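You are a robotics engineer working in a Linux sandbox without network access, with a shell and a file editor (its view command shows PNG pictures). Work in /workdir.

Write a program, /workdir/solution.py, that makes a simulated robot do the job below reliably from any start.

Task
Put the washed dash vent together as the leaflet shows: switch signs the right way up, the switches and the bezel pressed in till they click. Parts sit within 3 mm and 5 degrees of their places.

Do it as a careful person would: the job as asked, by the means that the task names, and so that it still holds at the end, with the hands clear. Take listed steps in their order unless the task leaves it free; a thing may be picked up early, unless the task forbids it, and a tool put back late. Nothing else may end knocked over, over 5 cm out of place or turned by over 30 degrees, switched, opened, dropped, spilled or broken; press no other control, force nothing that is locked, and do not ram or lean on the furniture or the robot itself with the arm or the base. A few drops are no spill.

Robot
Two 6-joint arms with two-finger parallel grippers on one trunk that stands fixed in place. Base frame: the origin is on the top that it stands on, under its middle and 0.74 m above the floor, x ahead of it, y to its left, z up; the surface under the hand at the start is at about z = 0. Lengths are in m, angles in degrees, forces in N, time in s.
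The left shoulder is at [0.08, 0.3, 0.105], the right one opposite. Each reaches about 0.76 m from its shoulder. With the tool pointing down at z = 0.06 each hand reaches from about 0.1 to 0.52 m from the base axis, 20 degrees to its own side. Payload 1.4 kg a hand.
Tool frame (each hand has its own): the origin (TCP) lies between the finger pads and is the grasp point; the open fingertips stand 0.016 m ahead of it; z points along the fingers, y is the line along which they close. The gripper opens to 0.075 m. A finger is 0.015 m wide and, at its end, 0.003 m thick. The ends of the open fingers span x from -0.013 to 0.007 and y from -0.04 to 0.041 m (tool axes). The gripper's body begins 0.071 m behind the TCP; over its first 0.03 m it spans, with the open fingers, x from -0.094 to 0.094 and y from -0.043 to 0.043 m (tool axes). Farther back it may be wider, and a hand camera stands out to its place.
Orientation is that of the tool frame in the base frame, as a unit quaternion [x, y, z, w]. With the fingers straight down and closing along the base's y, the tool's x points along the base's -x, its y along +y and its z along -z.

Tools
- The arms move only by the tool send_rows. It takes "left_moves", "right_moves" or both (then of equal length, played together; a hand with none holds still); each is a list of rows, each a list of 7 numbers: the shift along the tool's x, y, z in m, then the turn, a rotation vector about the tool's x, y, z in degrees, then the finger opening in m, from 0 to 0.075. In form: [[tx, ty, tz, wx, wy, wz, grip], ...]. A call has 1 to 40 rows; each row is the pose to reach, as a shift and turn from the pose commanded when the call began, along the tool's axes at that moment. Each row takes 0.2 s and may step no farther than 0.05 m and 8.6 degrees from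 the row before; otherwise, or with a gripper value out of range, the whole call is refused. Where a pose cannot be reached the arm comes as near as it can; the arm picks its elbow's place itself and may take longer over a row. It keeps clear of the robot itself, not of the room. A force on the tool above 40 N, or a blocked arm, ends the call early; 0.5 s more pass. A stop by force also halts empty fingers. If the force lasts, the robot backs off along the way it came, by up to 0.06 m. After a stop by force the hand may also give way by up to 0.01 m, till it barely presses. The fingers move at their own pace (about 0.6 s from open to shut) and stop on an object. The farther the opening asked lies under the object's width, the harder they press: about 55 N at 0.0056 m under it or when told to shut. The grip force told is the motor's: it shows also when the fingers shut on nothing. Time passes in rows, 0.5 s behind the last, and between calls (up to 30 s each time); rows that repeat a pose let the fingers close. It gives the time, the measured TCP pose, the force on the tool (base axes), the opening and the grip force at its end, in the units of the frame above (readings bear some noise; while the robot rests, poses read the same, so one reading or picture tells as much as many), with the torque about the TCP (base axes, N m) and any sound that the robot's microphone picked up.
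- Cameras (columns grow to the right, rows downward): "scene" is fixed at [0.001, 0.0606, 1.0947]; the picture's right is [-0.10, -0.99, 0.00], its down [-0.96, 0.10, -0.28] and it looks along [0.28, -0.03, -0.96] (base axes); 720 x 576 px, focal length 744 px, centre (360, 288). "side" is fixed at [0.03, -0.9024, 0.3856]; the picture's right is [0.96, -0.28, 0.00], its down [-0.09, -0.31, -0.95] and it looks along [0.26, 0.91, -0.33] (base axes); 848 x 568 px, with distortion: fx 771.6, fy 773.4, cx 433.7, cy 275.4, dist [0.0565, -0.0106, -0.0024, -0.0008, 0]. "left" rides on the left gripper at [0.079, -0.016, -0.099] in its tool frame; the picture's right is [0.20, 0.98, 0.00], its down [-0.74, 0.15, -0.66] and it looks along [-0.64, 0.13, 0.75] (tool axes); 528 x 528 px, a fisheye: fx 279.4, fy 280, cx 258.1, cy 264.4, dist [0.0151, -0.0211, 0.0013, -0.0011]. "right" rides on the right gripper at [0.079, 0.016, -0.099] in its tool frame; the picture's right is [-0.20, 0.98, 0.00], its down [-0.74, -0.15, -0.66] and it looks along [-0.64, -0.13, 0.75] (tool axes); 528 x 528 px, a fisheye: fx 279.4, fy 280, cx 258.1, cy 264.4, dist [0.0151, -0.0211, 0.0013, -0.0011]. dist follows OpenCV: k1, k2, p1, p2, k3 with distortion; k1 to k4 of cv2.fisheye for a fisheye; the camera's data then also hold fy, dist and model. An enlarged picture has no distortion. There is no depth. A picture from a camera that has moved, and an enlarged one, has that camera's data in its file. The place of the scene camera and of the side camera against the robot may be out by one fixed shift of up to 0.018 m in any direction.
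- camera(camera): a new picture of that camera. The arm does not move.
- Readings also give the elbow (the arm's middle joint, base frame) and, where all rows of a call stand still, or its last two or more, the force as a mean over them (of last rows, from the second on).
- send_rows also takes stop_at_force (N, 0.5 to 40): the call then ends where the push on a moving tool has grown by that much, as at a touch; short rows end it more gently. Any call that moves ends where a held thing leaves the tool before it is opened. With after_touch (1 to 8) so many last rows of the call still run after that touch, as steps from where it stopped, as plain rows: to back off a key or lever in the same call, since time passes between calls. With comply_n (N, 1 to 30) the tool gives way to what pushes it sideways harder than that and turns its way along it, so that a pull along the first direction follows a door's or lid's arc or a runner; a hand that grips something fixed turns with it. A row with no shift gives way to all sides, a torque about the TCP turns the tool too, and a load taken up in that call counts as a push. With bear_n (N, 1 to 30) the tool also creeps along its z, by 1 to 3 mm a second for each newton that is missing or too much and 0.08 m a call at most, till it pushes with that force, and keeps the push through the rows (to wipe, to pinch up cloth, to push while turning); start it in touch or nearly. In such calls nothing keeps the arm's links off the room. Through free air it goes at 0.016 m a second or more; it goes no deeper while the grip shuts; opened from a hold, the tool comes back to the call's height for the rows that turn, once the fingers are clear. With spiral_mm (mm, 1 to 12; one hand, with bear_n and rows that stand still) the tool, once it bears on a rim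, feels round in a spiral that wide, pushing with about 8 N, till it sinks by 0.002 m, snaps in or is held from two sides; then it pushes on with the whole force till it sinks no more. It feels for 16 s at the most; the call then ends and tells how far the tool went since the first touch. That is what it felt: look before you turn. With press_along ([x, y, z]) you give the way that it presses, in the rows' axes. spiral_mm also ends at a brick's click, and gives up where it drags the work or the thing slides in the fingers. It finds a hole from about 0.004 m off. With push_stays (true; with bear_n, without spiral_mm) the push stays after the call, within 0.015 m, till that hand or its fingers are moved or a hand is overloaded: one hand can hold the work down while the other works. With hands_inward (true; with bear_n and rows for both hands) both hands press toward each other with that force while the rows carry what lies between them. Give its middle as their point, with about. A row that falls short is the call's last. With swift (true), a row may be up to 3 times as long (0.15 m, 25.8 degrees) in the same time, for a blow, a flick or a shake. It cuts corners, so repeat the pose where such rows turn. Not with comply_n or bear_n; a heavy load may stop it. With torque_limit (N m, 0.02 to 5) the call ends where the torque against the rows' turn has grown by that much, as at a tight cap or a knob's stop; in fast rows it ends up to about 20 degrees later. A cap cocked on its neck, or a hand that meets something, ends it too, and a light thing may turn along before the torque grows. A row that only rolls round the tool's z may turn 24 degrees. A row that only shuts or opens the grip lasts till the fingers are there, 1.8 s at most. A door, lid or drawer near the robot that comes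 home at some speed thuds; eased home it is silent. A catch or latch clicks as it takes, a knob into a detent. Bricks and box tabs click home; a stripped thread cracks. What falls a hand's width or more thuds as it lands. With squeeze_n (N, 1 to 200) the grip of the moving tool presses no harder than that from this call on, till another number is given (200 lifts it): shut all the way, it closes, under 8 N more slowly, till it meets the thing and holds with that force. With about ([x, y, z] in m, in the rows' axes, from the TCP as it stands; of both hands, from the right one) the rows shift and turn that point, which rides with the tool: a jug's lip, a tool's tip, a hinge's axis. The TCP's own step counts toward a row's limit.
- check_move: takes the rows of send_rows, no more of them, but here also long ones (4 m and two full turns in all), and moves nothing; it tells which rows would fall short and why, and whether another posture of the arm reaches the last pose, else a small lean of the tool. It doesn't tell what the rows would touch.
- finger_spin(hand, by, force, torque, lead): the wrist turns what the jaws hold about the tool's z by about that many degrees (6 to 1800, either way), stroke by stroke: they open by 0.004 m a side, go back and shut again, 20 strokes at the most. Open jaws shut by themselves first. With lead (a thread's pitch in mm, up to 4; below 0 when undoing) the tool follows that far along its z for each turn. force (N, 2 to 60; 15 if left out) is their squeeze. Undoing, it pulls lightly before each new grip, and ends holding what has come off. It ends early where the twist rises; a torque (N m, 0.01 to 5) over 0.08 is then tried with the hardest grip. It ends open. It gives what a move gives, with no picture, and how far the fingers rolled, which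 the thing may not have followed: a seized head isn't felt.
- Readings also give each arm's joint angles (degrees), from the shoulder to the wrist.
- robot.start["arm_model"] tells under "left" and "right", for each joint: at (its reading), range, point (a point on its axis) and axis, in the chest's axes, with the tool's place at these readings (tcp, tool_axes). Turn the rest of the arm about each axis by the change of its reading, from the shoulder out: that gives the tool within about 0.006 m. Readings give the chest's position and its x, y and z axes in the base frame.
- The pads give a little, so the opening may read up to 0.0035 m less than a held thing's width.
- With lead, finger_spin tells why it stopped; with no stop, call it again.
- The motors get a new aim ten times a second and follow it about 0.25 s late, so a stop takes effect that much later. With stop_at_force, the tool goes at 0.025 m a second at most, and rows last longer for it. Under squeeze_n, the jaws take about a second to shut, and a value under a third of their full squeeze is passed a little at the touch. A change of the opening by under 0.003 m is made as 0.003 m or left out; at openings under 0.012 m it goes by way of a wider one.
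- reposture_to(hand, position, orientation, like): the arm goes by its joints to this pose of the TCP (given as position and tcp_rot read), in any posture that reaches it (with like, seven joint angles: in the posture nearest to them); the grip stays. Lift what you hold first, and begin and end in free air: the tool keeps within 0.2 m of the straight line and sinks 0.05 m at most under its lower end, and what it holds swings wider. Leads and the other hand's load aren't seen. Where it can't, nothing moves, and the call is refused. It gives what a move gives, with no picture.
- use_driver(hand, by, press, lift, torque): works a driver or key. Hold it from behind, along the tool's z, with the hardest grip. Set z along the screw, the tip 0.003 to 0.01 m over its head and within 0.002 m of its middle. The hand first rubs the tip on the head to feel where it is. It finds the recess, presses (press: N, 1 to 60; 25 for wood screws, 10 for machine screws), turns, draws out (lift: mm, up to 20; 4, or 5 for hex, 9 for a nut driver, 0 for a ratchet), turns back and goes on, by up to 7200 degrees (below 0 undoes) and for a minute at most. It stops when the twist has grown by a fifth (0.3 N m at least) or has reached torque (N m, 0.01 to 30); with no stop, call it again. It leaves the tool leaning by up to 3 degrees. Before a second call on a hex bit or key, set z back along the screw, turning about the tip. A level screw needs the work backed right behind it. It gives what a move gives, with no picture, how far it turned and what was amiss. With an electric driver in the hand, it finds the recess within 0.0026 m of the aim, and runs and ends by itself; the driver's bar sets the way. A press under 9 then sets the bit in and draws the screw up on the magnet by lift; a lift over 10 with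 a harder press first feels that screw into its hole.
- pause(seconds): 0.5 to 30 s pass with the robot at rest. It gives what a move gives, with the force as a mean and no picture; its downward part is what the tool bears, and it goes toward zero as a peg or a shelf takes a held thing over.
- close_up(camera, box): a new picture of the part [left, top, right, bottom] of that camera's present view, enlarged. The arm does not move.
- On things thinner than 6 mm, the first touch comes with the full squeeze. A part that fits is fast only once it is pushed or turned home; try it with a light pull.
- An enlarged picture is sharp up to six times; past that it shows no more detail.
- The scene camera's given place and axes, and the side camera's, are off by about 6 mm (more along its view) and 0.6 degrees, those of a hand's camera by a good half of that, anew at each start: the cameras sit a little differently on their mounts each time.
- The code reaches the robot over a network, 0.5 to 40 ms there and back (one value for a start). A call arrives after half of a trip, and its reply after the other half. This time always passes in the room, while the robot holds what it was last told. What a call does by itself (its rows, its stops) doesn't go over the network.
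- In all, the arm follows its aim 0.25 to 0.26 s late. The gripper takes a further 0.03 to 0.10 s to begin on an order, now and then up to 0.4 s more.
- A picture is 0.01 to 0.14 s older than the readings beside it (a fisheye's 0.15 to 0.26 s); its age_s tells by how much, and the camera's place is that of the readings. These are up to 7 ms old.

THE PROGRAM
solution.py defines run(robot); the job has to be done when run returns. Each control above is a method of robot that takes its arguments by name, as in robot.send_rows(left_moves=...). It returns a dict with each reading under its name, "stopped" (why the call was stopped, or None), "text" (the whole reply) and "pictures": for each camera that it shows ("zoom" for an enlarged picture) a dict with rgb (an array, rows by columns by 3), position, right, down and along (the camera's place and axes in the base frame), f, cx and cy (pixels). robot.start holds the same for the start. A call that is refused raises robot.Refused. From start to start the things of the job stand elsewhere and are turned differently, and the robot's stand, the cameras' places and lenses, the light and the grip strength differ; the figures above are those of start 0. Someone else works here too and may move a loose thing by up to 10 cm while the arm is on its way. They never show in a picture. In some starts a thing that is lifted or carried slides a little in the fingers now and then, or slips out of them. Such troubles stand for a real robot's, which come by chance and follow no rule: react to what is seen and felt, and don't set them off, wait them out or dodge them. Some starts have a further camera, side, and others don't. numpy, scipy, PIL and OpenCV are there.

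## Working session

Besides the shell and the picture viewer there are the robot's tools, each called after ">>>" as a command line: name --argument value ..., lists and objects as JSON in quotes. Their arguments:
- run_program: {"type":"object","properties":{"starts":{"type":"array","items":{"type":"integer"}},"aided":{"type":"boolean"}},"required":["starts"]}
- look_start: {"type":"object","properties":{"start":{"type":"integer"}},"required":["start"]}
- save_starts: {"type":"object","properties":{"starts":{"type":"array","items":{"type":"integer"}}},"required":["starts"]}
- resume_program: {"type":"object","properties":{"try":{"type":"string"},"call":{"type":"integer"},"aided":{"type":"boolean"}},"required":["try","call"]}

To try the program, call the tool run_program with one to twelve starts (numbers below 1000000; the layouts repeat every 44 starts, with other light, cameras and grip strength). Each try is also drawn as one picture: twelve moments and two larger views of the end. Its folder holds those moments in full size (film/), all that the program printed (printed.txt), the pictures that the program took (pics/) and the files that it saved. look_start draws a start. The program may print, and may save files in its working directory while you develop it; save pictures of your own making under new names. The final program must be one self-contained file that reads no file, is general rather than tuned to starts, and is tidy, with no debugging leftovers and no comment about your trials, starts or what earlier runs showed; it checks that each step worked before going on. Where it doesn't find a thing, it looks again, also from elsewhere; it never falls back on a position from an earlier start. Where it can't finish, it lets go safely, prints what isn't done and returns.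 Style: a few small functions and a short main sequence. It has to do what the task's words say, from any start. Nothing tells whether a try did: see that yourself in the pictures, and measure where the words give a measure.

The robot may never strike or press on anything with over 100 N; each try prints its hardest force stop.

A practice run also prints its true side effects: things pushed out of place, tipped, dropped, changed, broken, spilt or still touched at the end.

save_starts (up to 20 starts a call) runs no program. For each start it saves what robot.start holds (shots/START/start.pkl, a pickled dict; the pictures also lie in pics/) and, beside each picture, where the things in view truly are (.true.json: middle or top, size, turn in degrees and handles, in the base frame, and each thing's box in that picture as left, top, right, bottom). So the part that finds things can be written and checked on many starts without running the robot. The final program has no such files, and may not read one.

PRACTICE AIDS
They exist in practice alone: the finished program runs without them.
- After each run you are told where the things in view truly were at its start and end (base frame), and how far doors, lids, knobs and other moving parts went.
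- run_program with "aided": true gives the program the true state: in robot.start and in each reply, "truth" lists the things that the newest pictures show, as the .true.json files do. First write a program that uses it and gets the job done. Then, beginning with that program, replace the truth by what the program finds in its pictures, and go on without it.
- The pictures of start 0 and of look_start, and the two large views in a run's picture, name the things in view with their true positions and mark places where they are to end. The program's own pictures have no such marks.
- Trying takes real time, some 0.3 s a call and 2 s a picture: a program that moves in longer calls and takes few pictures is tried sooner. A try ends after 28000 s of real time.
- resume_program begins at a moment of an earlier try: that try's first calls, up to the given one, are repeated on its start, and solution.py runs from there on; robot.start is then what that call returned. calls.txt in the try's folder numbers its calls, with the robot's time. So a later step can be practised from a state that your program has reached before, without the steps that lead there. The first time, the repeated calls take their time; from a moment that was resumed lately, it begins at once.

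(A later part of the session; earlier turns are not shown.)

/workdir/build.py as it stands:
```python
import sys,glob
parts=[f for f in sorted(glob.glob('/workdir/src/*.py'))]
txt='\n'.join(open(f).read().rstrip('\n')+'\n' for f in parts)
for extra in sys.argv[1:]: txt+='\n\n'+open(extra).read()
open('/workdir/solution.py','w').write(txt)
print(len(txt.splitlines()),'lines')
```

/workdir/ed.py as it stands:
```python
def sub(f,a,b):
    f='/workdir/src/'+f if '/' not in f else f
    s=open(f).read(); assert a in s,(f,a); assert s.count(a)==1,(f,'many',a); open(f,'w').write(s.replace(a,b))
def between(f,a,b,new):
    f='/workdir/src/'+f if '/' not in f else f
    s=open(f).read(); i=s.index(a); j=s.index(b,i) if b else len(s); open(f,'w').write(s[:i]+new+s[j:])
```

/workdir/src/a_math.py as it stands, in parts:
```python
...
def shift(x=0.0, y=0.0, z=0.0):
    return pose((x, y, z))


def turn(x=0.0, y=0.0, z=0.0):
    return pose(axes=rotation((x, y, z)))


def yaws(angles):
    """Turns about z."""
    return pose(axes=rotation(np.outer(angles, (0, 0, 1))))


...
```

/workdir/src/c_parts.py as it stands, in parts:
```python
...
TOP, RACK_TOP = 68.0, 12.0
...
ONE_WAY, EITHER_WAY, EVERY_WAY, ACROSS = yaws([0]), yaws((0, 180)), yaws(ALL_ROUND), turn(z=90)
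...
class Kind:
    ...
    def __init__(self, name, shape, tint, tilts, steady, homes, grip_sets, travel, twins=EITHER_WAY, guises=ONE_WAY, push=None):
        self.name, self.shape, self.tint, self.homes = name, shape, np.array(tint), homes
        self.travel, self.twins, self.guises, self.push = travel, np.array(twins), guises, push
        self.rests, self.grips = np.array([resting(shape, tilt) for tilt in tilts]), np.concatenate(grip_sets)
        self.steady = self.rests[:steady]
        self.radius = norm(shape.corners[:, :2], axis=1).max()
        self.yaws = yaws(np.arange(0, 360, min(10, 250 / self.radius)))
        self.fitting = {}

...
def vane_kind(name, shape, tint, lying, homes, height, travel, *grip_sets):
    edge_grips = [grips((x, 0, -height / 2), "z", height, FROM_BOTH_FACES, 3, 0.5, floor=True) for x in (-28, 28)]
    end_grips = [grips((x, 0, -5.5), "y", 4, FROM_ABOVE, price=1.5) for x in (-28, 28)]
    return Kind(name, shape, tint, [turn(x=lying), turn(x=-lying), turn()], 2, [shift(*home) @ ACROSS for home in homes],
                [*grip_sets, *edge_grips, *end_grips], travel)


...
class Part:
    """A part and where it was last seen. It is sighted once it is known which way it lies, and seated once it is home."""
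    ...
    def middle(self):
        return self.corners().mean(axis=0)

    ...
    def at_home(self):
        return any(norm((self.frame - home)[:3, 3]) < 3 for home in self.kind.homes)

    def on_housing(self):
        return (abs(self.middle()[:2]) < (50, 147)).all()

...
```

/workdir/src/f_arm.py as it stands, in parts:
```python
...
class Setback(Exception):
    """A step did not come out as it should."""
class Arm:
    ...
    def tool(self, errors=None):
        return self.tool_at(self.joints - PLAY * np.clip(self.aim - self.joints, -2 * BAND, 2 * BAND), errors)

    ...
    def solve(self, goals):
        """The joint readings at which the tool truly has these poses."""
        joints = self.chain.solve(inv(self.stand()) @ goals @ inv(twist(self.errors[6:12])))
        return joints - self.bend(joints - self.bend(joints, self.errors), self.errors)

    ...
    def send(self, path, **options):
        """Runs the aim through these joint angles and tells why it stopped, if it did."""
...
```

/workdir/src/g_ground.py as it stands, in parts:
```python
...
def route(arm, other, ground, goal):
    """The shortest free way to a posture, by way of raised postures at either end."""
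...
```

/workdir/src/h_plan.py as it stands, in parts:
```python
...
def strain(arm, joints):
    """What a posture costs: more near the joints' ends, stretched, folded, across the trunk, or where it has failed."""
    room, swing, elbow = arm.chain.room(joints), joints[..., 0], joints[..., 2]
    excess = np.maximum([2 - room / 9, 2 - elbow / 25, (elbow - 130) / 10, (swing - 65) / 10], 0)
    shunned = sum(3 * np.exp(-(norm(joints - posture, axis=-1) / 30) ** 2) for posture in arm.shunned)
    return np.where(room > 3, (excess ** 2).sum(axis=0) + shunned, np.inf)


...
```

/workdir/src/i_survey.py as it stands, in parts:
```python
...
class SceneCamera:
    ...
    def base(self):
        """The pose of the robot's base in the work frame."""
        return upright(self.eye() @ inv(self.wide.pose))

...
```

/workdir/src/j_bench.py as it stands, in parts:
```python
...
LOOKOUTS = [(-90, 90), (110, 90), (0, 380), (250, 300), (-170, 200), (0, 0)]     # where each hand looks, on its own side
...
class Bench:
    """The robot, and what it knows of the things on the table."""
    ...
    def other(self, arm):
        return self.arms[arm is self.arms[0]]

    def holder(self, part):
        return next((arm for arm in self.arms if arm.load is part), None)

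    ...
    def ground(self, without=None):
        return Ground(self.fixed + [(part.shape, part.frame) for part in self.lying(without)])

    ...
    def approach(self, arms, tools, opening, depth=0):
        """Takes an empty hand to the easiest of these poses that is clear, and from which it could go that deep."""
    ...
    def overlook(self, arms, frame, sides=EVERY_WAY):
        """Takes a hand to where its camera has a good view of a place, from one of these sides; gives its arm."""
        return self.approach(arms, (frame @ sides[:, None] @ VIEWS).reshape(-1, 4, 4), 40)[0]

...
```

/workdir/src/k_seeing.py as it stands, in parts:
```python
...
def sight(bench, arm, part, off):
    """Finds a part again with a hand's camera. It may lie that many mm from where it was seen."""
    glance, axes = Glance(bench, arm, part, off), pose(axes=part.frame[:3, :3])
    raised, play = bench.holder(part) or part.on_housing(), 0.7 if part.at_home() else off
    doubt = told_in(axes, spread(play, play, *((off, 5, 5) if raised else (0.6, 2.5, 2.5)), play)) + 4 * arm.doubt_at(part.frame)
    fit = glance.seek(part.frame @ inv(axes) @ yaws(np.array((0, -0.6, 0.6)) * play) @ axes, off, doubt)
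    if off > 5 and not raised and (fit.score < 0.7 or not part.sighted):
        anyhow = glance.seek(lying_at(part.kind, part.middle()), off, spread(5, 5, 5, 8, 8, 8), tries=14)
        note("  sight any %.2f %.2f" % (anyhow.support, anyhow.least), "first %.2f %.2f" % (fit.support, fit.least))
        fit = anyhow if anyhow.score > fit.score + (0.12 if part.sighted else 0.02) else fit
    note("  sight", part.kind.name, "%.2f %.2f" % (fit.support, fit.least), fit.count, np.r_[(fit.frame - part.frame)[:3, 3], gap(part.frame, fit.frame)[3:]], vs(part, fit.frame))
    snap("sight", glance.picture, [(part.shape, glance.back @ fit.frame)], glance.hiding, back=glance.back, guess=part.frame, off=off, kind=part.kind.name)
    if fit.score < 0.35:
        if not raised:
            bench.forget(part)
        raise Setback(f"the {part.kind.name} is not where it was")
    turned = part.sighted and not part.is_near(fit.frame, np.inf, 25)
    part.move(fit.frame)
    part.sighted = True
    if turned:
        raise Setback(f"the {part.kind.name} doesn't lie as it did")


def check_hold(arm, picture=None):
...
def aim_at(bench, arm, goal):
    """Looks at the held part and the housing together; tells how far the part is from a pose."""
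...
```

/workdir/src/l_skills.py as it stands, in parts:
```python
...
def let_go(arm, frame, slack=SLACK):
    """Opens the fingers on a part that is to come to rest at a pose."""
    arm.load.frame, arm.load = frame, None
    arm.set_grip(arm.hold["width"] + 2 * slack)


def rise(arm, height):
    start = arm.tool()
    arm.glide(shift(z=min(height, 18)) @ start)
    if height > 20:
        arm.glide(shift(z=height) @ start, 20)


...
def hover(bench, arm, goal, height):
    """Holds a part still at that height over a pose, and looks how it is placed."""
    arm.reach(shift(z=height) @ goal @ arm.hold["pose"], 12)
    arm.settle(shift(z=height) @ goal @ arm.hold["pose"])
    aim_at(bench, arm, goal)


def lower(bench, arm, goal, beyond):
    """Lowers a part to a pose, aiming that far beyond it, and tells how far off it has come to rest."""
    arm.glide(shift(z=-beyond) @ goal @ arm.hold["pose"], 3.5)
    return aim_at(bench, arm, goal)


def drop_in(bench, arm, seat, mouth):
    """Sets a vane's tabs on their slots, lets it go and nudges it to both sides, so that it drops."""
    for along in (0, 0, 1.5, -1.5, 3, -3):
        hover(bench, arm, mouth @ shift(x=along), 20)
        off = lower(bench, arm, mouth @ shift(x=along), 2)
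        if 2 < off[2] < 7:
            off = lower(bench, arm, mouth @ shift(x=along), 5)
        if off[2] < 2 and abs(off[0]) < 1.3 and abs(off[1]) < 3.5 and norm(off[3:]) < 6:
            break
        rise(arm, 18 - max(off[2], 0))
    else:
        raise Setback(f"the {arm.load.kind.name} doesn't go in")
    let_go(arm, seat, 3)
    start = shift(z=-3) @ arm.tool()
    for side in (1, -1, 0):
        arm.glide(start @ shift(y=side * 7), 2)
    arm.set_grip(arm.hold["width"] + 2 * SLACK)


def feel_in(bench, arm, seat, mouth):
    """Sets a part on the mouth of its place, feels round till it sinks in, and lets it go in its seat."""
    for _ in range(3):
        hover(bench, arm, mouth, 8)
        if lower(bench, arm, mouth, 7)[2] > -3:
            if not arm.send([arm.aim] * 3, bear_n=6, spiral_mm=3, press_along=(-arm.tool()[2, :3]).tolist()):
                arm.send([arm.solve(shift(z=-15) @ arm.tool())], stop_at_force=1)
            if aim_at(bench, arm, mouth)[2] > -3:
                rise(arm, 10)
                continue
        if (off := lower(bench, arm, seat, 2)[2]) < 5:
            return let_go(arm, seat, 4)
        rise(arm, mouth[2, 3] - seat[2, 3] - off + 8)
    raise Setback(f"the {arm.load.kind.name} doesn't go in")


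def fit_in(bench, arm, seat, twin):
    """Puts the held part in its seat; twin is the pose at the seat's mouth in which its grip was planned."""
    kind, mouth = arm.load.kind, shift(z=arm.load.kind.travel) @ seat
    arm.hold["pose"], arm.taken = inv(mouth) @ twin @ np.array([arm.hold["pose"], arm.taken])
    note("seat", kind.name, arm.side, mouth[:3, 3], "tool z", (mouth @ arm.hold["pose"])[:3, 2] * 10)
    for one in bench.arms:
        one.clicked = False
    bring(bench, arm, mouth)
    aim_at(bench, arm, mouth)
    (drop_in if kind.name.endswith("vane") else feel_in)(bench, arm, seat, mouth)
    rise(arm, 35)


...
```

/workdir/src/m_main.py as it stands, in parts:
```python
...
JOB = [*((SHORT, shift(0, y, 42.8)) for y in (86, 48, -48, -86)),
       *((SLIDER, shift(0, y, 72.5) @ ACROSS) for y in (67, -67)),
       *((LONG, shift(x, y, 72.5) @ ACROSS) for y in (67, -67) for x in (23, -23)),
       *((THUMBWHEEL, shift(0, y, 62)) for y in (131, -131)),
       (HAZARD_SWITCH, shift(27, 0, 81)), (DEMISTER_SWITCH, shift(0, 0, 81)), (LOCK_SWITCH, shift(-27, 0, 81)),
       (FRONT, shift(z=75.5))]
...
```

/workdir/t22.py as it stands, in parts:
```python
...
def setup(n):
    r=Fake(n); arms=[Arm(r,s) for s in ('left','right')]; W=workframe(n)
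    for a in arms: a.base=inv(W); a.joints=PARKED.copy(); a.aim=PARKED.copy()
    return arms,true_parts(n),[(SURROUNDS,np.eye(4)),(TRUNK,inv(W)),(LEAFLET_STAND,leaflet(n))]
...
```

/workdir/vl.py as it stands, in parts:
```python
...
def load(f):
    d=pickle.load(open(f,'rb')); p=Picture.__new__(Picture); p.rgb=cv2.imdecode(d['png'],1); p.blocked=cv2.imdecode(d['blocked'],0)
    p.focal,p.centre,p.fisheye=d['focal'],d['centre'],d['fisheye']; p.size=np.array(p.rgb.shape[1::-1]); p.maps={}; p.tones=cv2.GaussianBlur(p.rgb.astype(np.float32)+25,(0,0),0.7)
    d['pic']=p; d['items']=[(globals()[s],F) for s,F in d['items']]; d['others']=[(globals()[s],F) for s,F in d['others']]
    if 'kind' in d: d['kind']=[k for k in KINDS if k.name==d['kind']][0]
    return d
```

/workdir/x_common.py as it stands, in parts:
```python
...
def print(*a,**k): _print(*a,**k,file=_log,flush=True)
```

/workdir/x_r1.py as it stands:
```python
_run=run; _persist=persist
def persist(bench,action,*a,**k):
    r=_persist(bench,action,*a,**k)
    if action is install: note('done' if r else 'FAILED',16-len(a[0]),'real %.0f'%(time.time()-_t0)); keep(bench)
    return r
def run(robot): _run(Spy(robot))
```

```bash
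cd /workdir; python3 - <<'EOF'
from ed import *
f='src/c_parts.py'
sub(f,'self.steady = self.rests[:steady]','self.steady = (self.rests[:steady, None] @ self.twins[:2]).reshape(-1, 4, 4)')
sub(f,'[turn(x=lying), turn(x=-lying), turn()], 2,','[turn(x=lying), turn()], 1,')
f='src/l_skills.py'
sub(f,'''        rise(arm, 18 - max(off[2], 0))
''','')
between(f,'def feel_in(','def fit_in(','''def feel_in(bench, arm, seat, mouth):
    """Sets a part on the mouth of its place, feels round till it sinks in, and lets it go in its seat."""
    for _ in range(3):
        hover(bench, arm, mouth, 8)
        height = lower(bench, arm, mouth, 7)[2]
        if height > -3:
            if not arm.send([arm.aim] * 3, bear_n=6, spiral_mm=3, press_along=(-arm.tool()[2, :3]).tolist()):
                arm.send([arm.solve(shift(z=-15) @ arm.tool())], stop_at_force=1)
            height = aim_at(bench, arm, mouth)[2]
        if height < -1.5 and lower(bench, arm, seat, 2)[2] < 5:
            return let_go(arm, seat, 4)
    raise Setback(f"the {arm.load.kind.name} doesn't go in")


''')
f='src/k_seeing.py'
sub(f,'''    raised, play = bench.holder(part) or part.on_housing(), 0.7 if part.at_home() else off
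''','''    holder = bench.holder(part)
    raised, play = holder or part.on_housing(), 0.7 if part.at_home() else off
''')
sub(f,'''    if turned:
        raise''','''    if turned:
        if holder:
            holder.hold["pose"] = holder.taken = inv(part.frame) @ holder.tool()
        raise''')
EOF
cat > t41.py <<'EOF'
from lib import *
from t22 import setup
for n in map(int,sys.argv[1:]):
    arms,parts,fixed=setup(n); b=Bench.__new__(Bench); b.arms,b.parts,b.fixed=arms,parts,fixed; b.base=arms[0].base
    def visit(arm,tool):
        q=arm.solve(tool); route(arm,b.other(arm),b.ground(),q); b.last=(arm.side[0],q.round().astype(int).tolist(),tool[:3,3].round().tolist(),round(float(strain(arm,q)),1))
    b.visit=visit; t0=time.time(); out=[]
    def tr(name,f):
        try: f(); out.append('%s %s%.0f'%(name,b.last[0],b.last[3]))
        except Setback as e: out.append(name+' !!'+str(e))
        if len(sys.argv)==2: print(name,b.last)
    for a in arms:
        for x,y in ((0,160),(-20,0)): tr('cal',lambda:b.overlook([a],shift(x,a.sign*y,TOP+20)))
    for k,seat in JOB:
        tr(k.name[:2],lambda:b.overlook(arms,seat,yaws((70,90,110,250,270,290))))
        if k.push is not None:
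            tools = np.array([shift(z=40) @ seat @ way @ turn(y=180 + tilt) @ shift(z=-16) for way in EITHER_WAY for tilt in (0, 12, -12)])
            tr('P',lambda:b.approach(arms,tools,k.push,130))
        b.parts.append(Part(k,seat))
    for p in parts[:16]:
        if not p.at_home() and not p.on_housing(): tr('o'+p.kind.name[:2],lambda:b.overlook(arms,shift(*p.middle())))
    for x,y in LOOKOUTS:
        for a in arms: tr('L',lambda:b.overlook([a],shift(x,a.sign*y,40)))
    print(n,' '.join(out),'%.0fs'%(time.time()-t0))
EOF
python3 t41.py 1; python3 t41.py 2 3 6 14 18
```

```text
cal ('l', [28, -13, 99, 73, 89, -2], [7.0, 156.0, 195.0], 0.1)
cal ('l', [55, 7, 80, 72, 88, -5], [-16.0, -7.0, 195.0], 0.1)
cal ('r', [39, -6, 93, 72, 90, -1], [6.0, -155.0, 195.0], 0.0)
cal ('r', [59, 13, 70, 67, 79, -19], [-17.0, 18.0, 215.0], 0.0)
sh ('l', [42, 2, 100, 70, 86, -27], [-3.0, 94.0, 129.0], 0.0)
sh ('l', [47, 7, 94, 70, 87, -22], [-3.0, 56.0, 129.0], 0.0)
sh ('r', [54, 18, 81, 73, 88, -16], [-3.0, -56.0, 129.0], 0.1)
sh ('r', [50, 11, 90, 71, 87, -20], [-3.0, -94.0, 129.0], 0.0)
sl ('l', [45, -1, 92, 70, 98, 23], [8.0, 64.0, 180.0], 0.0)
sl ('r', [52, 9, 81, 72, 100, 30], [8.0, -64.0, 180.0], 0.0)
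lo ('l', [42, 2, 89, 69, 97, 20], [31.0, 64.0, 180.0], 0.0)
lo ('l', [48, -4, 95, 70, 99, 27], [-15.0, 64.0, 180.0], 0.0)
lo ('r', [49, 12, 77, 72, 100, 28], [31.0, -64.0, 180.0], 0.0)
lo ('r', [55, 6, 84, 72, 101, 34], [-15.0, -64.0, 180.0], 0.1)
th ('l', [32, -9, 102, 71, 78, -36], [3.0, 123.0, 169.0], 0.0)
th ('r', [43, -2, 96, 68, 81, -26], [3.0, -123.0, 169.0], 0.0)
ha ('l', [48, 14, 73, 73, 83, -21], [30.0, -8.0, 188.0], 0.1)
P ('l', [48, 18, 80, 74, 99, 47], [24.0, 0.0, 137.0], 0.2)
de ('l', [52, 10, 78, 72, 84, -17], [3.0, -8.0, 188.0], 0.0)
P ('l', [51, 14, 85, 73, 99, 51], [-3.0, 0.0, 137.0], 0.1)
lo ('l', [56, 6, 83, 71, 85, -14], [-24.0, -8.0, 188.0], 0.0)
P ('l', [55, 10, 89, 73, 100, 55], [-30.0, 0.0, 137.0], 0.1)
be ('l', [52, 10, 80, 71, 84, -17], [3.0, -8.0, 183.0], 0.0)
P ('l', [51, 14, 86, 72, 99, 51], [-3.0, 0.0, 131.0], 0.1)
osl ('l', [-9, 37, 62, 73, 90, 1], [206.0, 337.0, 90.0], 0.1)
osl ('l', [0, 29, 69, 60, 90, 0], [234.0, 268.0, 111.0], 0.0)
oth ('r', [-4, 38, 50, 60, 88, -4], [301.0, -364.0, 142.0], 0.0)
oth ('r', [-18, 25, 78, 69, 90, 2], [146.0, -444.0, 101.0], 0.0)
oha ('r', [6, 42, 45, 72, 89, -3], [269.0, -275.0, 129.0], 0.1)
ode ('r', [-7, 21, 82, 69, 90, 3], [144.0, -373.0, 111.0], 0.0)
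olo ('r', [19, 38, 49, 62, 90, -1], [269.0, -162.0, 151.0], 0.0)
obe ('l', [32, 36, 58, 65, 87, -7], [182.0, 20.0, 116.0], 0.0)
L ('l', [56, -12, 113, 70, 91, 6], [-95.0, 96.0, 126.0], 0.0)
L ('r', [63, -1, 103, 69, 92, 13], [-95.0, -96.0, 126.0], 0.0)
L ('l', [29, 21, 77, 73, 90, -1], [103.0, 94.0, 126.0], 0.1)
L ('r', [37, 21, 73, 65, 89, -3], [116.0, -85.0, 147.0], 0.0)
L ('l', [-28, -7, 110, 69, 90, 2], [-7.0, 376.0, 126.0], 0.0)
L ('r', [-14, -12, 114, 70, 91, 6], [-8.0, -377.0, 126.0], 0.0)
L ('l', [-4, 30, 58, 61, 88, -3], [268.0, 300.0, 167.0], 0.0)
L ('r', [3, 30, 58, 61, 87, -6], [268.0, -297.0, 167.0], 0.0)
L ('r', [3, 30, 58, 61, 87, -6], [268.0, -297.0, 167.0], 0.0)
L ('r', [67, -41, 122, 72, 74, -30], [-173.0, -182.0, 167.0], 0.1)
L ('l', [52, 8, 90, 61, 87, -8], [4.0, -7.0, 147.0], 0.0)
L ('r', [57, 19, 76, 64, 89, -2], [4.0, 7.0, 147.0], 0.0)
1 cal l0 cal l0 cal r0 cal r0 sh l0 sh l0 sh r0 sh r0 sl l0 sl r0 lo l0 lo l0 lo r0 lo r0 th l0 th r0 ha l0 P l0 de l0 P l0 lo l0 P l0 be l0 P l0 osl l0 osl l0 oth r0 oth r0 oha r0 ode r0 olo r0 obe l0 L l0 L r0 L l0 L r0 L l0 L r0 L l0 L r0 L !!no hand gets there L r0 L l0 L r0 5s
2 cal l0 cal l0 cal r0 cal r0 sh r0 sh r0 sh r0 sh r0 sl r0 sl r0 lo r0 lo r0 lo r0 lo r0 th l0 th r2 ha r0 P r0 de r0 P r0 lo r0 P r0 be r0 P r0 osl l0 osl l0 oth r0 oth r0 ode r0 olo r1 obe r0 L l0 L r0 L l0 L r0 L l0 L r0 L l0 L r0 L !!no hand gets there L !!no hand gets there L l0 L r0 4s
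3 cal l0 cal l1 cal r0 cal r0 sh r0 sh r0 sh r0 sh r0 sl r0 sl r0 lo r0 lo r0 lo r0 lo r0 th l0 th r1 ha r0 P r0 de r0 P r0 lo r0 P r0 be r0 P r0 osl r0 osl l0 oth r0 oth r0 ode r0 olo r0 obe r0 L l0 L r0 L l0 L r0 L l0 L r0 L l0 L r0 L l2 L !!no hand gets there L l0 L r0 4s
6 cal l0 cal !!no hand gets there cal r0 cal r0 sh r0 sh r0 sh r0 sh r0 sl r0 sl r0 lo r0 lo r0 lo r0 lo r0 th r0 th r1 ha r0 P r0 de r0 P r0 lo r0 P r0 be r0 P r0 osl l0 oth r0 oth r0 oha r0 ode r0 olo !!no hand gets there obe r0 L l0 L r0 L l0 L r0 L l0 L r0 L l0 L r0 L !!no hand gets there L !!no hand gets there L !!no hand gets there L r0 4s
14 cal l0 cal l0 cal r0 cal r0 sh l0 sh r0 sh r0 sh r0 sl r0 sl r0 lo r0 lo r0 lo r0 lo r0 th l0 th r0 ha r0 P r0 de r0 P r0 lo r0 P r0 be r0 P r0 osl l0 osl l0 oth r0 oth r0 ode r0 olo r0 obe r0 L l0 L r0 L l0 L r0 L l0 L r0 L l0 L r0 L l0 L !!no hand gets there L l0 L r0 4s
18 cal l0 cal l0 cal r0 cal r0 sh l0 sh l0 sh r0 sh r0 sl l0 sl r0 lo l0 lo l0 lo r0 lo r0 th l0 th r0 ha l0 P l0 de l0 P l0 lo l0 P l0 be l0 P l0 osl l0 osl l0 oth r0 oth r0 ode r1 olo !!no hand gets there obe l0 L l0 L r0 L l0 L r0 L l0 L r0 L l0 L r0 L !!no hand gets there L r0 L l0 L r0 4s
```

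```bash
cd /workdir; python3 - <<'EOF'
from ed import *
f='src/j_bench.py'
between(f,'VIEWS =','\n\nclass Bench','''VIEWS = np.array([turn(y=180 - slant) @ shift(z=-distance) @ turn(y=aside) @ shift(-79, 0, 99) for slant in (30, 45)
                  for distance in (200, 240, 280) for aside in (22, 10, 0)])     # poses of a tool whose camera looks down aslant
''')
EOF
python3 t41.py 6 18 2; python3 - <<'EOF'
from lib import *
from t22 import setup
for n in (6,18):
    arms,parts,fixed=setup(n); print(n,'base',arms[0].base[:3,3],'leaflet',fixed[2][1][:3,3],[(p.kind.name[:3],p.middle().round().tolist()) for p in parts if not p.at_home()])
EOF
```

```text
6 cal l0 cal l0 cal r0 cal r0 sh r0 sh r0 sh r0 sh r0 sl r0 sl r0 lo r0 lo r0 lo r0 lo r0 th r0 th r1 ha r0 P r0 de r0 P r0 lo r0 P r0 be r0 P r0 osl l0 oth r0 oth r0 oha r0 ode r0 olo r0 obe r0 L l0 L r0 L l0 L r0 L l0 L r0 L l0 L r0 L l0 L !!no hand gets there L l0 L r0 5s
18 cal l0 cal l0 cal r0 cal r0 sh l0 sh l0 sh r0 sh r0 sl l0 sl r0 lo l0 lo l0 lo r0 lo r0 th l0 th r0 ha l0 P l0 de l0 P l0 lo l0 P l0 be l0 P l0 osl l0 osl l0 oth r0 oth r0 ode r0 olo r0 obe l0 L l0 L r0 L l0 L r0 L l0 L r0 L l0 L r0 L !!no hand gets there L r0 L l0 L r0 5s
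2 cal l0 cal l0 cal r0 cal r0 sh r0 sh r0 sh r0 sh r0 sl r0 sl r0 lo r0 lo r0 lo r0 lo r0 th l0 th l0 ha r0 P r0 de r0 P r0 lo r0 P r0 be r0 P r0 osl l0 osl l0 oth r0 oth r0 ode r0 olo r0 obe r0 L l0 L r0 L l0 L r0 L l0 L r0 L l0 L r0 L l0 L !!no hand gets there L l0 L r0 5s
6 base [-270.  170.    0.] leaflet [247.67 123.35   0.  ] [('sli', [-121.0, 195.0, 4.0]), ('thu', [-58.0, -386.0, 15.0]), ('thu', [-173.0, -291.0, 15.0]), ('haz', [284.0, -231.0, 21.0]), ('dem', [247.0, -354.0, 25.0]), ('loc', [280.0, -167.0, 25.0]), ('bez', [118.0, 32.0, 9.0])]
18 base [-270.  -30.    0.] leaflet [273.97  37.08   0.  ] [('sli', [4.0, 187.0, 4.0]), ('sli', [184.0, 250.0, 4.0]), ('thu', [-150.0, -121.0, 15.0]), ('thu', [256.0, -250.0, 15.0]), ('dem', [308.0, -322.0, 25.0]), ('loc', [305.0, -256.0, 25.0]), ('bez', [160.0, -15.0, 8.0])]
```

```bash
cd /workdir; python3 build.py x_dev.py x_r1.py; python3 -c "import solution"
```

```text
1882 lines
```

>>> run_program --starts '[0,1,2,3,4,5]' --aided true

```text
start 0: the program crashed; ended at 696 s after 503 calls; force stops 1, the hardest at 40 N; side effects: none; picture: runs/028_start0/film.png
truly, at the start (base frame, m): short vane middle [0.24, -0.245, 0.016], turned -90.0 degrees; short vane middle [0.272, -0.245, 0.016], turned -90.0 degrees; short vane middle [0.304, -0.245, 0.016], turned -90.0 degrees; short vane middle [0.336, -0.245, 0.016], turned -90.0 degrees; long vane middle [0.25, 0.305, 0.017], turned -90.0 degrees; long vane middle [0.282, 0.305, 0.017], turned -90.0 degrees; long vane middle [0.346, 0.305, 0.017], turned -90.0 degrees; long vane middle [0.41, 0.305, 0.017], turned -90.0 degrees; slider vane middle [0.045, 0.116, 0.004], turned 163.0 degrees; slider vane middle [0.512, 0.361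, 0.004], turned -80.0 degrees; vent thumbwheel middle [0.184, -0.027, 0.015], turned -65.0 degrees; vent thumbwheel middle [0.125, -0.254, 0.015], turned -21.0 degrees; hazard switch middle [0.491, -0.252, 0.014], turned 159.0 degrees; demister switch middle [0.302, -0.417, 0.014], turned 41.0 degrees; lock switch middle [0.431, -0.153, 0.014], turned -171.0 degrees; vent bezel middle [0.412, 0.044, 0.009], turned -89.0 degrees
truly, at the end (base frame, m): short vane middle [0.282, -0.467, 0.002], turned -142.0 degrees; short vane middle [0.27, 0.116, 0.031], turned 0.0 degrees; short vane middle [0.304, -0.245, 0.016], turned -90.0 degrees; short vane middle [0.336, -0.245, 0.016], turned -90.0 degrees; long vane middle [0.25, 0.305, 0.017], turned -90.0 degrees; long vane middle [0.282, 0.305, 0.017], turned -90.0 degrees; long vane middle [0.346, 0.305, 0.017], turned -90.0 degrees; long vane middle [0.41, 0.305, 0.017], turned -90.0 degrees; slider vane middle [0.045, 0.116, 0.004], turned 163.0 degrees; slider vane middle [0.512, 0.361, 0.004], turned -80.0 degrees; vent thumbwheel middle [0.184, -0.027, 0.015], turned -65.0 degrees; vent thumbwheel middle [0.125, -0.254, 0.015], turned -21.0 degrees; hazard switch middle [0.491, -0.252, 0.014], turned 159.0 degrees; demister switch middle [0.302, -0.417, 0.014], turned 40.0 degrees; lock switch middle [0.431, -0.153, 0.014], turned -171.0 degrees; vent bezel middle [0.412, 0.044, 0.009], turned -89.0 degrees
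setback: the short vane doesn't lie in the fingers as it should
setback: the short vane doesn't lie in the fingers as it should
setback: the right hand missed the short vane
setback: the left hand has no room at the short vane
setback: the short vane is not where it was
setback: the short vane is not where it was
setback: the short vane is not where it was
setback: the short vane is not where it was
setback: the short vane doesn't go in
setback: the short vane doesn't go in
setback: the short vane doesn't go in

start 1: the program crashed; ended at 352 s after 249 calls; force stops 0; side effects: none; picture: runs/028_start1/film.png
truly, at the start (base frame, m): short vane middle [0.24, -0.245, 0.016], turned -90.0 degrees; short vane middle [0.272, -0.245, 0.016], turned -90.0 degrees; short vane middle [0.304, -0.245, 0.016], turned -90.0 degrees; short vane middle [0.336, -0.245, 0.016], turned -90.0 degrees; long vane middle [0.25, 0.305, 0.017], turned -90.0 degrees; long vane middle [0.282, 0.305, 0.017], turned -90.0 degrees; long vane middle [0.346, 0.305, 0.017], turned -90.0 degrees; long vane middle [0.41, 0.305, 0.017], turned -90.0 degrees; slider vane middle [0.484, 0.371, 0.004], turned -5.0 degrees; slider vane middle [0.494, 0.3, 0.004], turned 34.0 degrees; vent thumbwheel middle [0.553, -0.334, 0.015], turned -55.0 degrees; vent thumbwheel middle [0.424, -0.417, 0.015], turned 134.0 degrees; hazard switch middle [0.53, -0.247, 0.014], turned 131.0 degrees; demister switch middle [0.422, -0.345, 0.014], turned -143.0 degrees; lock switch middle [0.52, -0.138, 0.014], turned -95.0 degrees; vent bezel middle [0.446, 0.055, 0.009], turned -83.0 degrees
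truly, at the end (base frame, m): short vane middle [0.24, -0.245, 0.016], turned -90.0 degrees; short vane middle [0.26, 0.116, 0.044], turned 180.0 degrees; short vane middle [0.304, -0.245, 0.016], turned -90.0 degrees; short vane middle [0.336, -0.245, 0.016], turned -90.0 degrees; long vane middle [0.25, 0.305, 0.017], turned -90.0 degrees; long vane middle [0.282, 0.305, 0.017], turned -90.0 degrees; long vane middle [0.346, 0.305, 0.017], turned -90.0 degrees; long vane middle [0.41, 0.305, 0.017], turned -90.0 degrees; slider vane middle [0.484, 0.371, 0.004], turned -5.0 degrees; slider vane middle [0.494, 0.3, 0.004], turned 34.0 degrees; vent thumbwheel middle [0.553, -0.334, 0.015], turned -55.0 degrees; vent thumbwheel middle [0.424, -0.417, 0.015], turned 134.0 degrees; hazard switch middle [0.53, -0.247, 0.014], turned 131.0 degrees; demister switch middle [0.422, -0.345, 0.014], turned -143.0 degrees; lock switch middle [0.52, -0.138, 0.014], turned -95.0 degrees; vent bezel middle [0.446, 0.055, 0.009], turned -83.0 degrees
setback: no grip gets the short vane to its place
setback: the left hand has no room at the short vane

start 2: the program crashed; ended at 92 s after 60 calls; force stops 0; side effects: none; picture: runs/028_start2/film.png
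truly, at the start (base frame, m): short vane middle [0.19, -0.395, 0.016], turned -90.0 degrees; short vane middle [0.222, -0.395, 0.016], turned -90.0 degrees; short vane middle [0.254, -0.395, 0.016], turned -90.0 degrees; short vane middle [0.286, -0.395, 0.016], turned -90.0 degrees; long vane middle [0.2, 0.155, 0.017], turned -90.0 degrees; long vane middle [0.232, 0.155, 0.017], turned -90.0 degrees; long vane middle [0.296, 0.155, 0.017], turned -90.0 degrees; long vane middle [0.36, 0.155, 0.017], turned -90.0 degrees; slider vane middle [0.447, 0.211, 0.004], turned -20.0 degrees; slider vane middle [0.416, 0.101, 0.004], turned 49.0 degrees; vent thumbwheel middle [0.441, -0.308, 0.015], turned -135.0 degrees; vent thumbwheel middle [0.483, -0.192, 0.015], turned -2.0 degrees; hazard switch middle [0.385, -0.395, 0.016], turned -90.0 degrees; demister switch middle [0.549, -0.448, 0.014], turned -73.0 degrees; lock switch middle [0.547, -0.358, 0.014], turned 25.0 degrees; vent bezel middle [0.37, -0.12, 0.009], turned -90.0 degrees
truly, at the end (base frame, m): short vane middle [0.221, -0.034, 0.031], turned 0.0 degrees; short vane middle [0.222, -0.395, 0.016], turned -90.0 degrees; short vane middle [0.254, -0.395, 0.016], turned -90.0 degrees; short vane middle [0.286, -0.395, 0.016], turned -90.0 degrees; long vane middle [0.2, 0.155, 0.017], turned -90.0 degrees; long vane middle [0.232, 0.155, 0.017], turned -90.0 degrees; long vane middle [0.296, 0.155, 0.017], turned -90.0 degrees; long vane middle [0.36, 0.155, 0.017], turned -90.0 degrees; slider vane middle [0.447, 0.211, 0.004], turned -20.0 degrees; slider vane middle [0.416, 0.101, 0.004], turned 49.0 degrees; vent thumbwheel middle [0.441, -0.308, 0.015], turned -135.0 degrees; vent thumbwheel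 middle [0.483, -0.192, 0.015], turned -2.0 degrees; hazard switch middle [0.385, -0.395, 0.016], turned -90.0 degrees; demister switch middle [0.549, -0.448, 0.014], turned -73.0 degrees; lock switch middle [0.547, -0.358, 0.014], turned 25.0 degrees; vent bezel middle [0.37, -0.12, 0.009], turned -90.0 degrees

start 3: the program crashed; ended at 84 s after 54 calls; force stops 0; side effects: none; picture: runs/028_start3/film.png
truly, at the start (base frame, m): short vane middle [0.24, -0.395, 0.016], turned -90.0 degrees; short vane middle [0.272, -0.395, 0.016], turned -90.0 degrees; short vane middle [0.304, -0.395, 0.016], turned -90.0 degrees; short vane middle [0.336, -0.395, 0.016], turned -90.0 degrees; long vane middle [0.25, 0.155, 0.017], turned -90.0 degrees; long vane middle [0.282, 0.155, 0.017], turned -90.0 degrees; long vane middle [0.346, 0.155, 0.017], turned -90.0 degrees; long vane middle [0.41, 0.155, 0.017], turned -90.0 degrees; slider vane middle [0.117, -0.011, 0.004], turned -40.0 degrees; slider vane middle [0.509, 0.214, 0.004], turned -24.0 degrees; vent thumbwheel middle [0.507, -0.433, 0.015], turned 148.0 degrees; vent thumbwheel middle [0.137, -0.412, 0.015], turned -15.0 degrees; hazard switch middle [0.435, -0.395, 0.016], turned -90.0 degrees; demister switch middle [0.499, -0.523, 0.014], turned 144.0 degrees; lock switch middle [0.4, -0.302, 0.014], turned 159.0 degrees; vent bezel middle [0.415, -0.096, 0.009], turned -95.0 degrees
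truly, at the end (base frame, m): short vane middle [0.27, -0.034, 0.031], turned 0.0 degrees; short vane middle [0.272, -0.395, 0.016], turned -90.0 degrees; short vane middle [0.304, -0.395, 0.016], turned -90.0 degrees; short vane middle [0.336, -0.395, 0.016], turned -90.0 degrees; long vane middle [0.25, 0.155, 0.017], turned -90.0 degrees; long vane middle [0.282, 0.155, 0.017], turned -90.0 degrees; long vane middle [0.346, 0.155, 0.017], turned -90.0 degrees; long vane middle [0.41, 0.155, 0.017], turned -90.0 degrees; slider vane middle [0.117, -0.011, 0.004], turned -40.0 degrees; slider vane middle [0.509, 0.214, 0.004], turned -24.0 degrees; vent thumbwheel middle [0.507, -0.433, 0.015], turned 148.0 degrees; vent thumbwheel middle [0.137, -0.412, 0.015], turned -15.0 degrees; hazard switch middle [0.435, -0.395, 0.016], turned -90.0 degrees; demister switch middle [0.499, -0.523, 0.014], turned 144.0 degrees; lock switch middle [0.4, -0.302, 0.014], turned 159.0 degrees; vent bezel middle [0.415, -0.096, 0.009], turned -95.0 degrees

start 4: the program crashed; ended at 122 s after 83 calls; force stops 0; side effects: none; picture: runs/028_start4/film.png
truly, at the start (base frame, m): short vane middle [0.24, -0.245, 0.016], turned -90.0 degrees; short vane middle [0.272, -0.245, 0.016], turned -90.0 degrees; short vane middle [0.304, -0.245, 0.016], turned -90.0 degrees; short vane middle [0.336, -0.245, 0.016], turned -90.0 degrees; long vane middle [0.25, 0.305, 0.017], turned -90.0 degrees; long vane middle [0.282, 0.305, 0.017], turned -90.0 degrees; long vane middle [0.346, 0.305, 0.017], turned -90.0 degrees; long vane middle [0.41, 0.305, 0.017], turned -90.0 degrees; slider vane middle [0.339, 0.446, 0.004], turned -140.0 degrees; slider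 vane middle [0.067, 0.131, 0.004], turned -96.0 degrees; vent thumbwheel middle [0.502, -0.224, 0.015], turned 176.0 degrees; vent thumbwheel middle [0.122, -0.196, 0.015], turned -155.0 degrees; hazard switch middle [0.601, -0.209, 0.014], turned -20.0 degrees; demister switch middle [0.435, -0.297, 0.016], turned -90.0 degrees; lock switch middle [0.511, -0.127, 0.014], turned -178.0 degrees; vent bezel middle [0.424, 0.054, 0.009], turned -88.0 degrees
truly, at the end (base frame, m): short vane middle [0.271, 0.116, 0.031], turned -180.0 degrees; short vane middle [0.272, -0.245, 0.016], turned -90.0 degrees; short vane middle [0.304, -0.245, 0.016], turned -90.0 degrees; short vane middle [0.336, -0.245, 0.016], turned -90.0 degrees; long vane middle [0.25, 0.305, 0.017], turned -90.0 degrees; long vane middle [0.282, 0.305, 0.017], turned -90.0 degrees; long vane middle [0.346, 0.305, 0.017], turned -90.0 degrees; long vane middle [0.41, 0.305, 0.017], turned -90.0 degrees; slider vane middle [0.339, 0.446, 0.004], turned -140.0 degrees; slider vane middle [0.067, 0.131, 0.004], turned -96.0 degrees; vent thumbwheel middle [0.502, -0.224, 0.015], turned 176.0 degrees; vent thumbwheel middle [0.122, -0.196, 0.015], turned -155.0 degrees; hazard switch middle [0.601, -0.209, 0.014], turned -20.0 degrees; demister switch middle [0.435, -0.297, 0.016], turned -90.0 degrees; lock switch middle [0.511, -0.127, 0.014], turned -178.0 degrees; vent bezel middle [0.424, 0.054, 0.009], turned -88.0 degrees

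start 5: the program crashed; ended at 295 s after 205 calls; force stops 0; side effects: none; picture: runs/028_start5/film.png
truly, at the start (base frame, m): short vane middle [0.24, -0.245, 0.016], turned -90.0 degrees; short vane middle [0.272, -0.245, 0.016], turned -90.0 degrees; short vane middle [0.304, -0.245, 0.016], turned -90.0 degrees; short vane middle [0.336, -0.245, 0.016], turned -90.0 degrees; long vane middle [0.25, 0.305, 0.017], turned -90.0 degrees; long vane middle [0.282, 0.305, 0.017], turned -90.0 degrees; long vane middle [0.346, 0.305, 0.017], turned -90.0 degrees; long vane middle [0.41, 0.305, 0.017], turned -90.0 degrees; slider vane middle [0.138, 0.202, 0.004], turned -110.0 degrees; slider vane middle [0.214, 0.396, 0.004], turned 174.0 degrees; vent thumbwheel middle [0.598, -0.304, 0.015], turned 5.0 degrees; vent thumbwheel middle [0.337, -0.362, 0.015], turned 63.0 degrees; hazard switch middle [0.547, -0.22, 0.014], turned -17.0 degrees; demister switch middle [0.513, -0.289, 0.014], turned -115.0 degrees; lock switch middle [0.484, -0.179, 0.014], turned -126.0 degrees; vent bezel middle [0.421, 0.018, 0.009], turned -97.0 degrees
truly, at the end (base frame, m): short vane middle [0.24, -0.245, 0.016], turned -90.0 degrees; short vane middle [0.27, 0.116, 0.031], turned -180.0 degrees; short vane middle [0.304, -0.245, 0.016], turned -90.0 degrees; short vane middle [0.336, -0.245, 0.016], turned -90.0 degrees; long vane middle [0.25, 0.305, 0.017], turned -90.0 degrees; long vane middle [0.282, 0.305, 0.017], turned -90.0 degrees; long vane middle [0.346, 0.305, 0.017], turned -90.0 degrees; long vane middle [0.41, 0.305, 0.017], turned -90.0 degrees; slider vane middle [0.138, 0.202, 0.004], turned -110.0 degrees; slider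 vane middle [0.214, 0.396, 0.004], turned 174.0 degrees; vent thumbwheel middle [0.598, -0.304, 0.015], turned 5.0 degrees; vent thumbwheel middle [0.337, -0.362, 0.015], turned 63.0 degrees; hazard switch middle [0.547, -0.22, 0.014], turned -17.0 degrees; demister switch middle [0.513, -0.289, 0.014], turned -115.0 degrees; lock switch middle [0.484, -0.179, 0.014], turned -126.0 degrees; vent bezel middle [0.421, 0.018, 0.009], turned -97.0 degrees
setback: the short vane doesn't lie in the fingers as it should
setback: the short vane doesn't lie in the fingers as it should
setback: the short vane is not where it was
setback: no grip gets the short vane to its place
setback: the left hand has no room at the short vane
setback: the left hand missed the short vane
```

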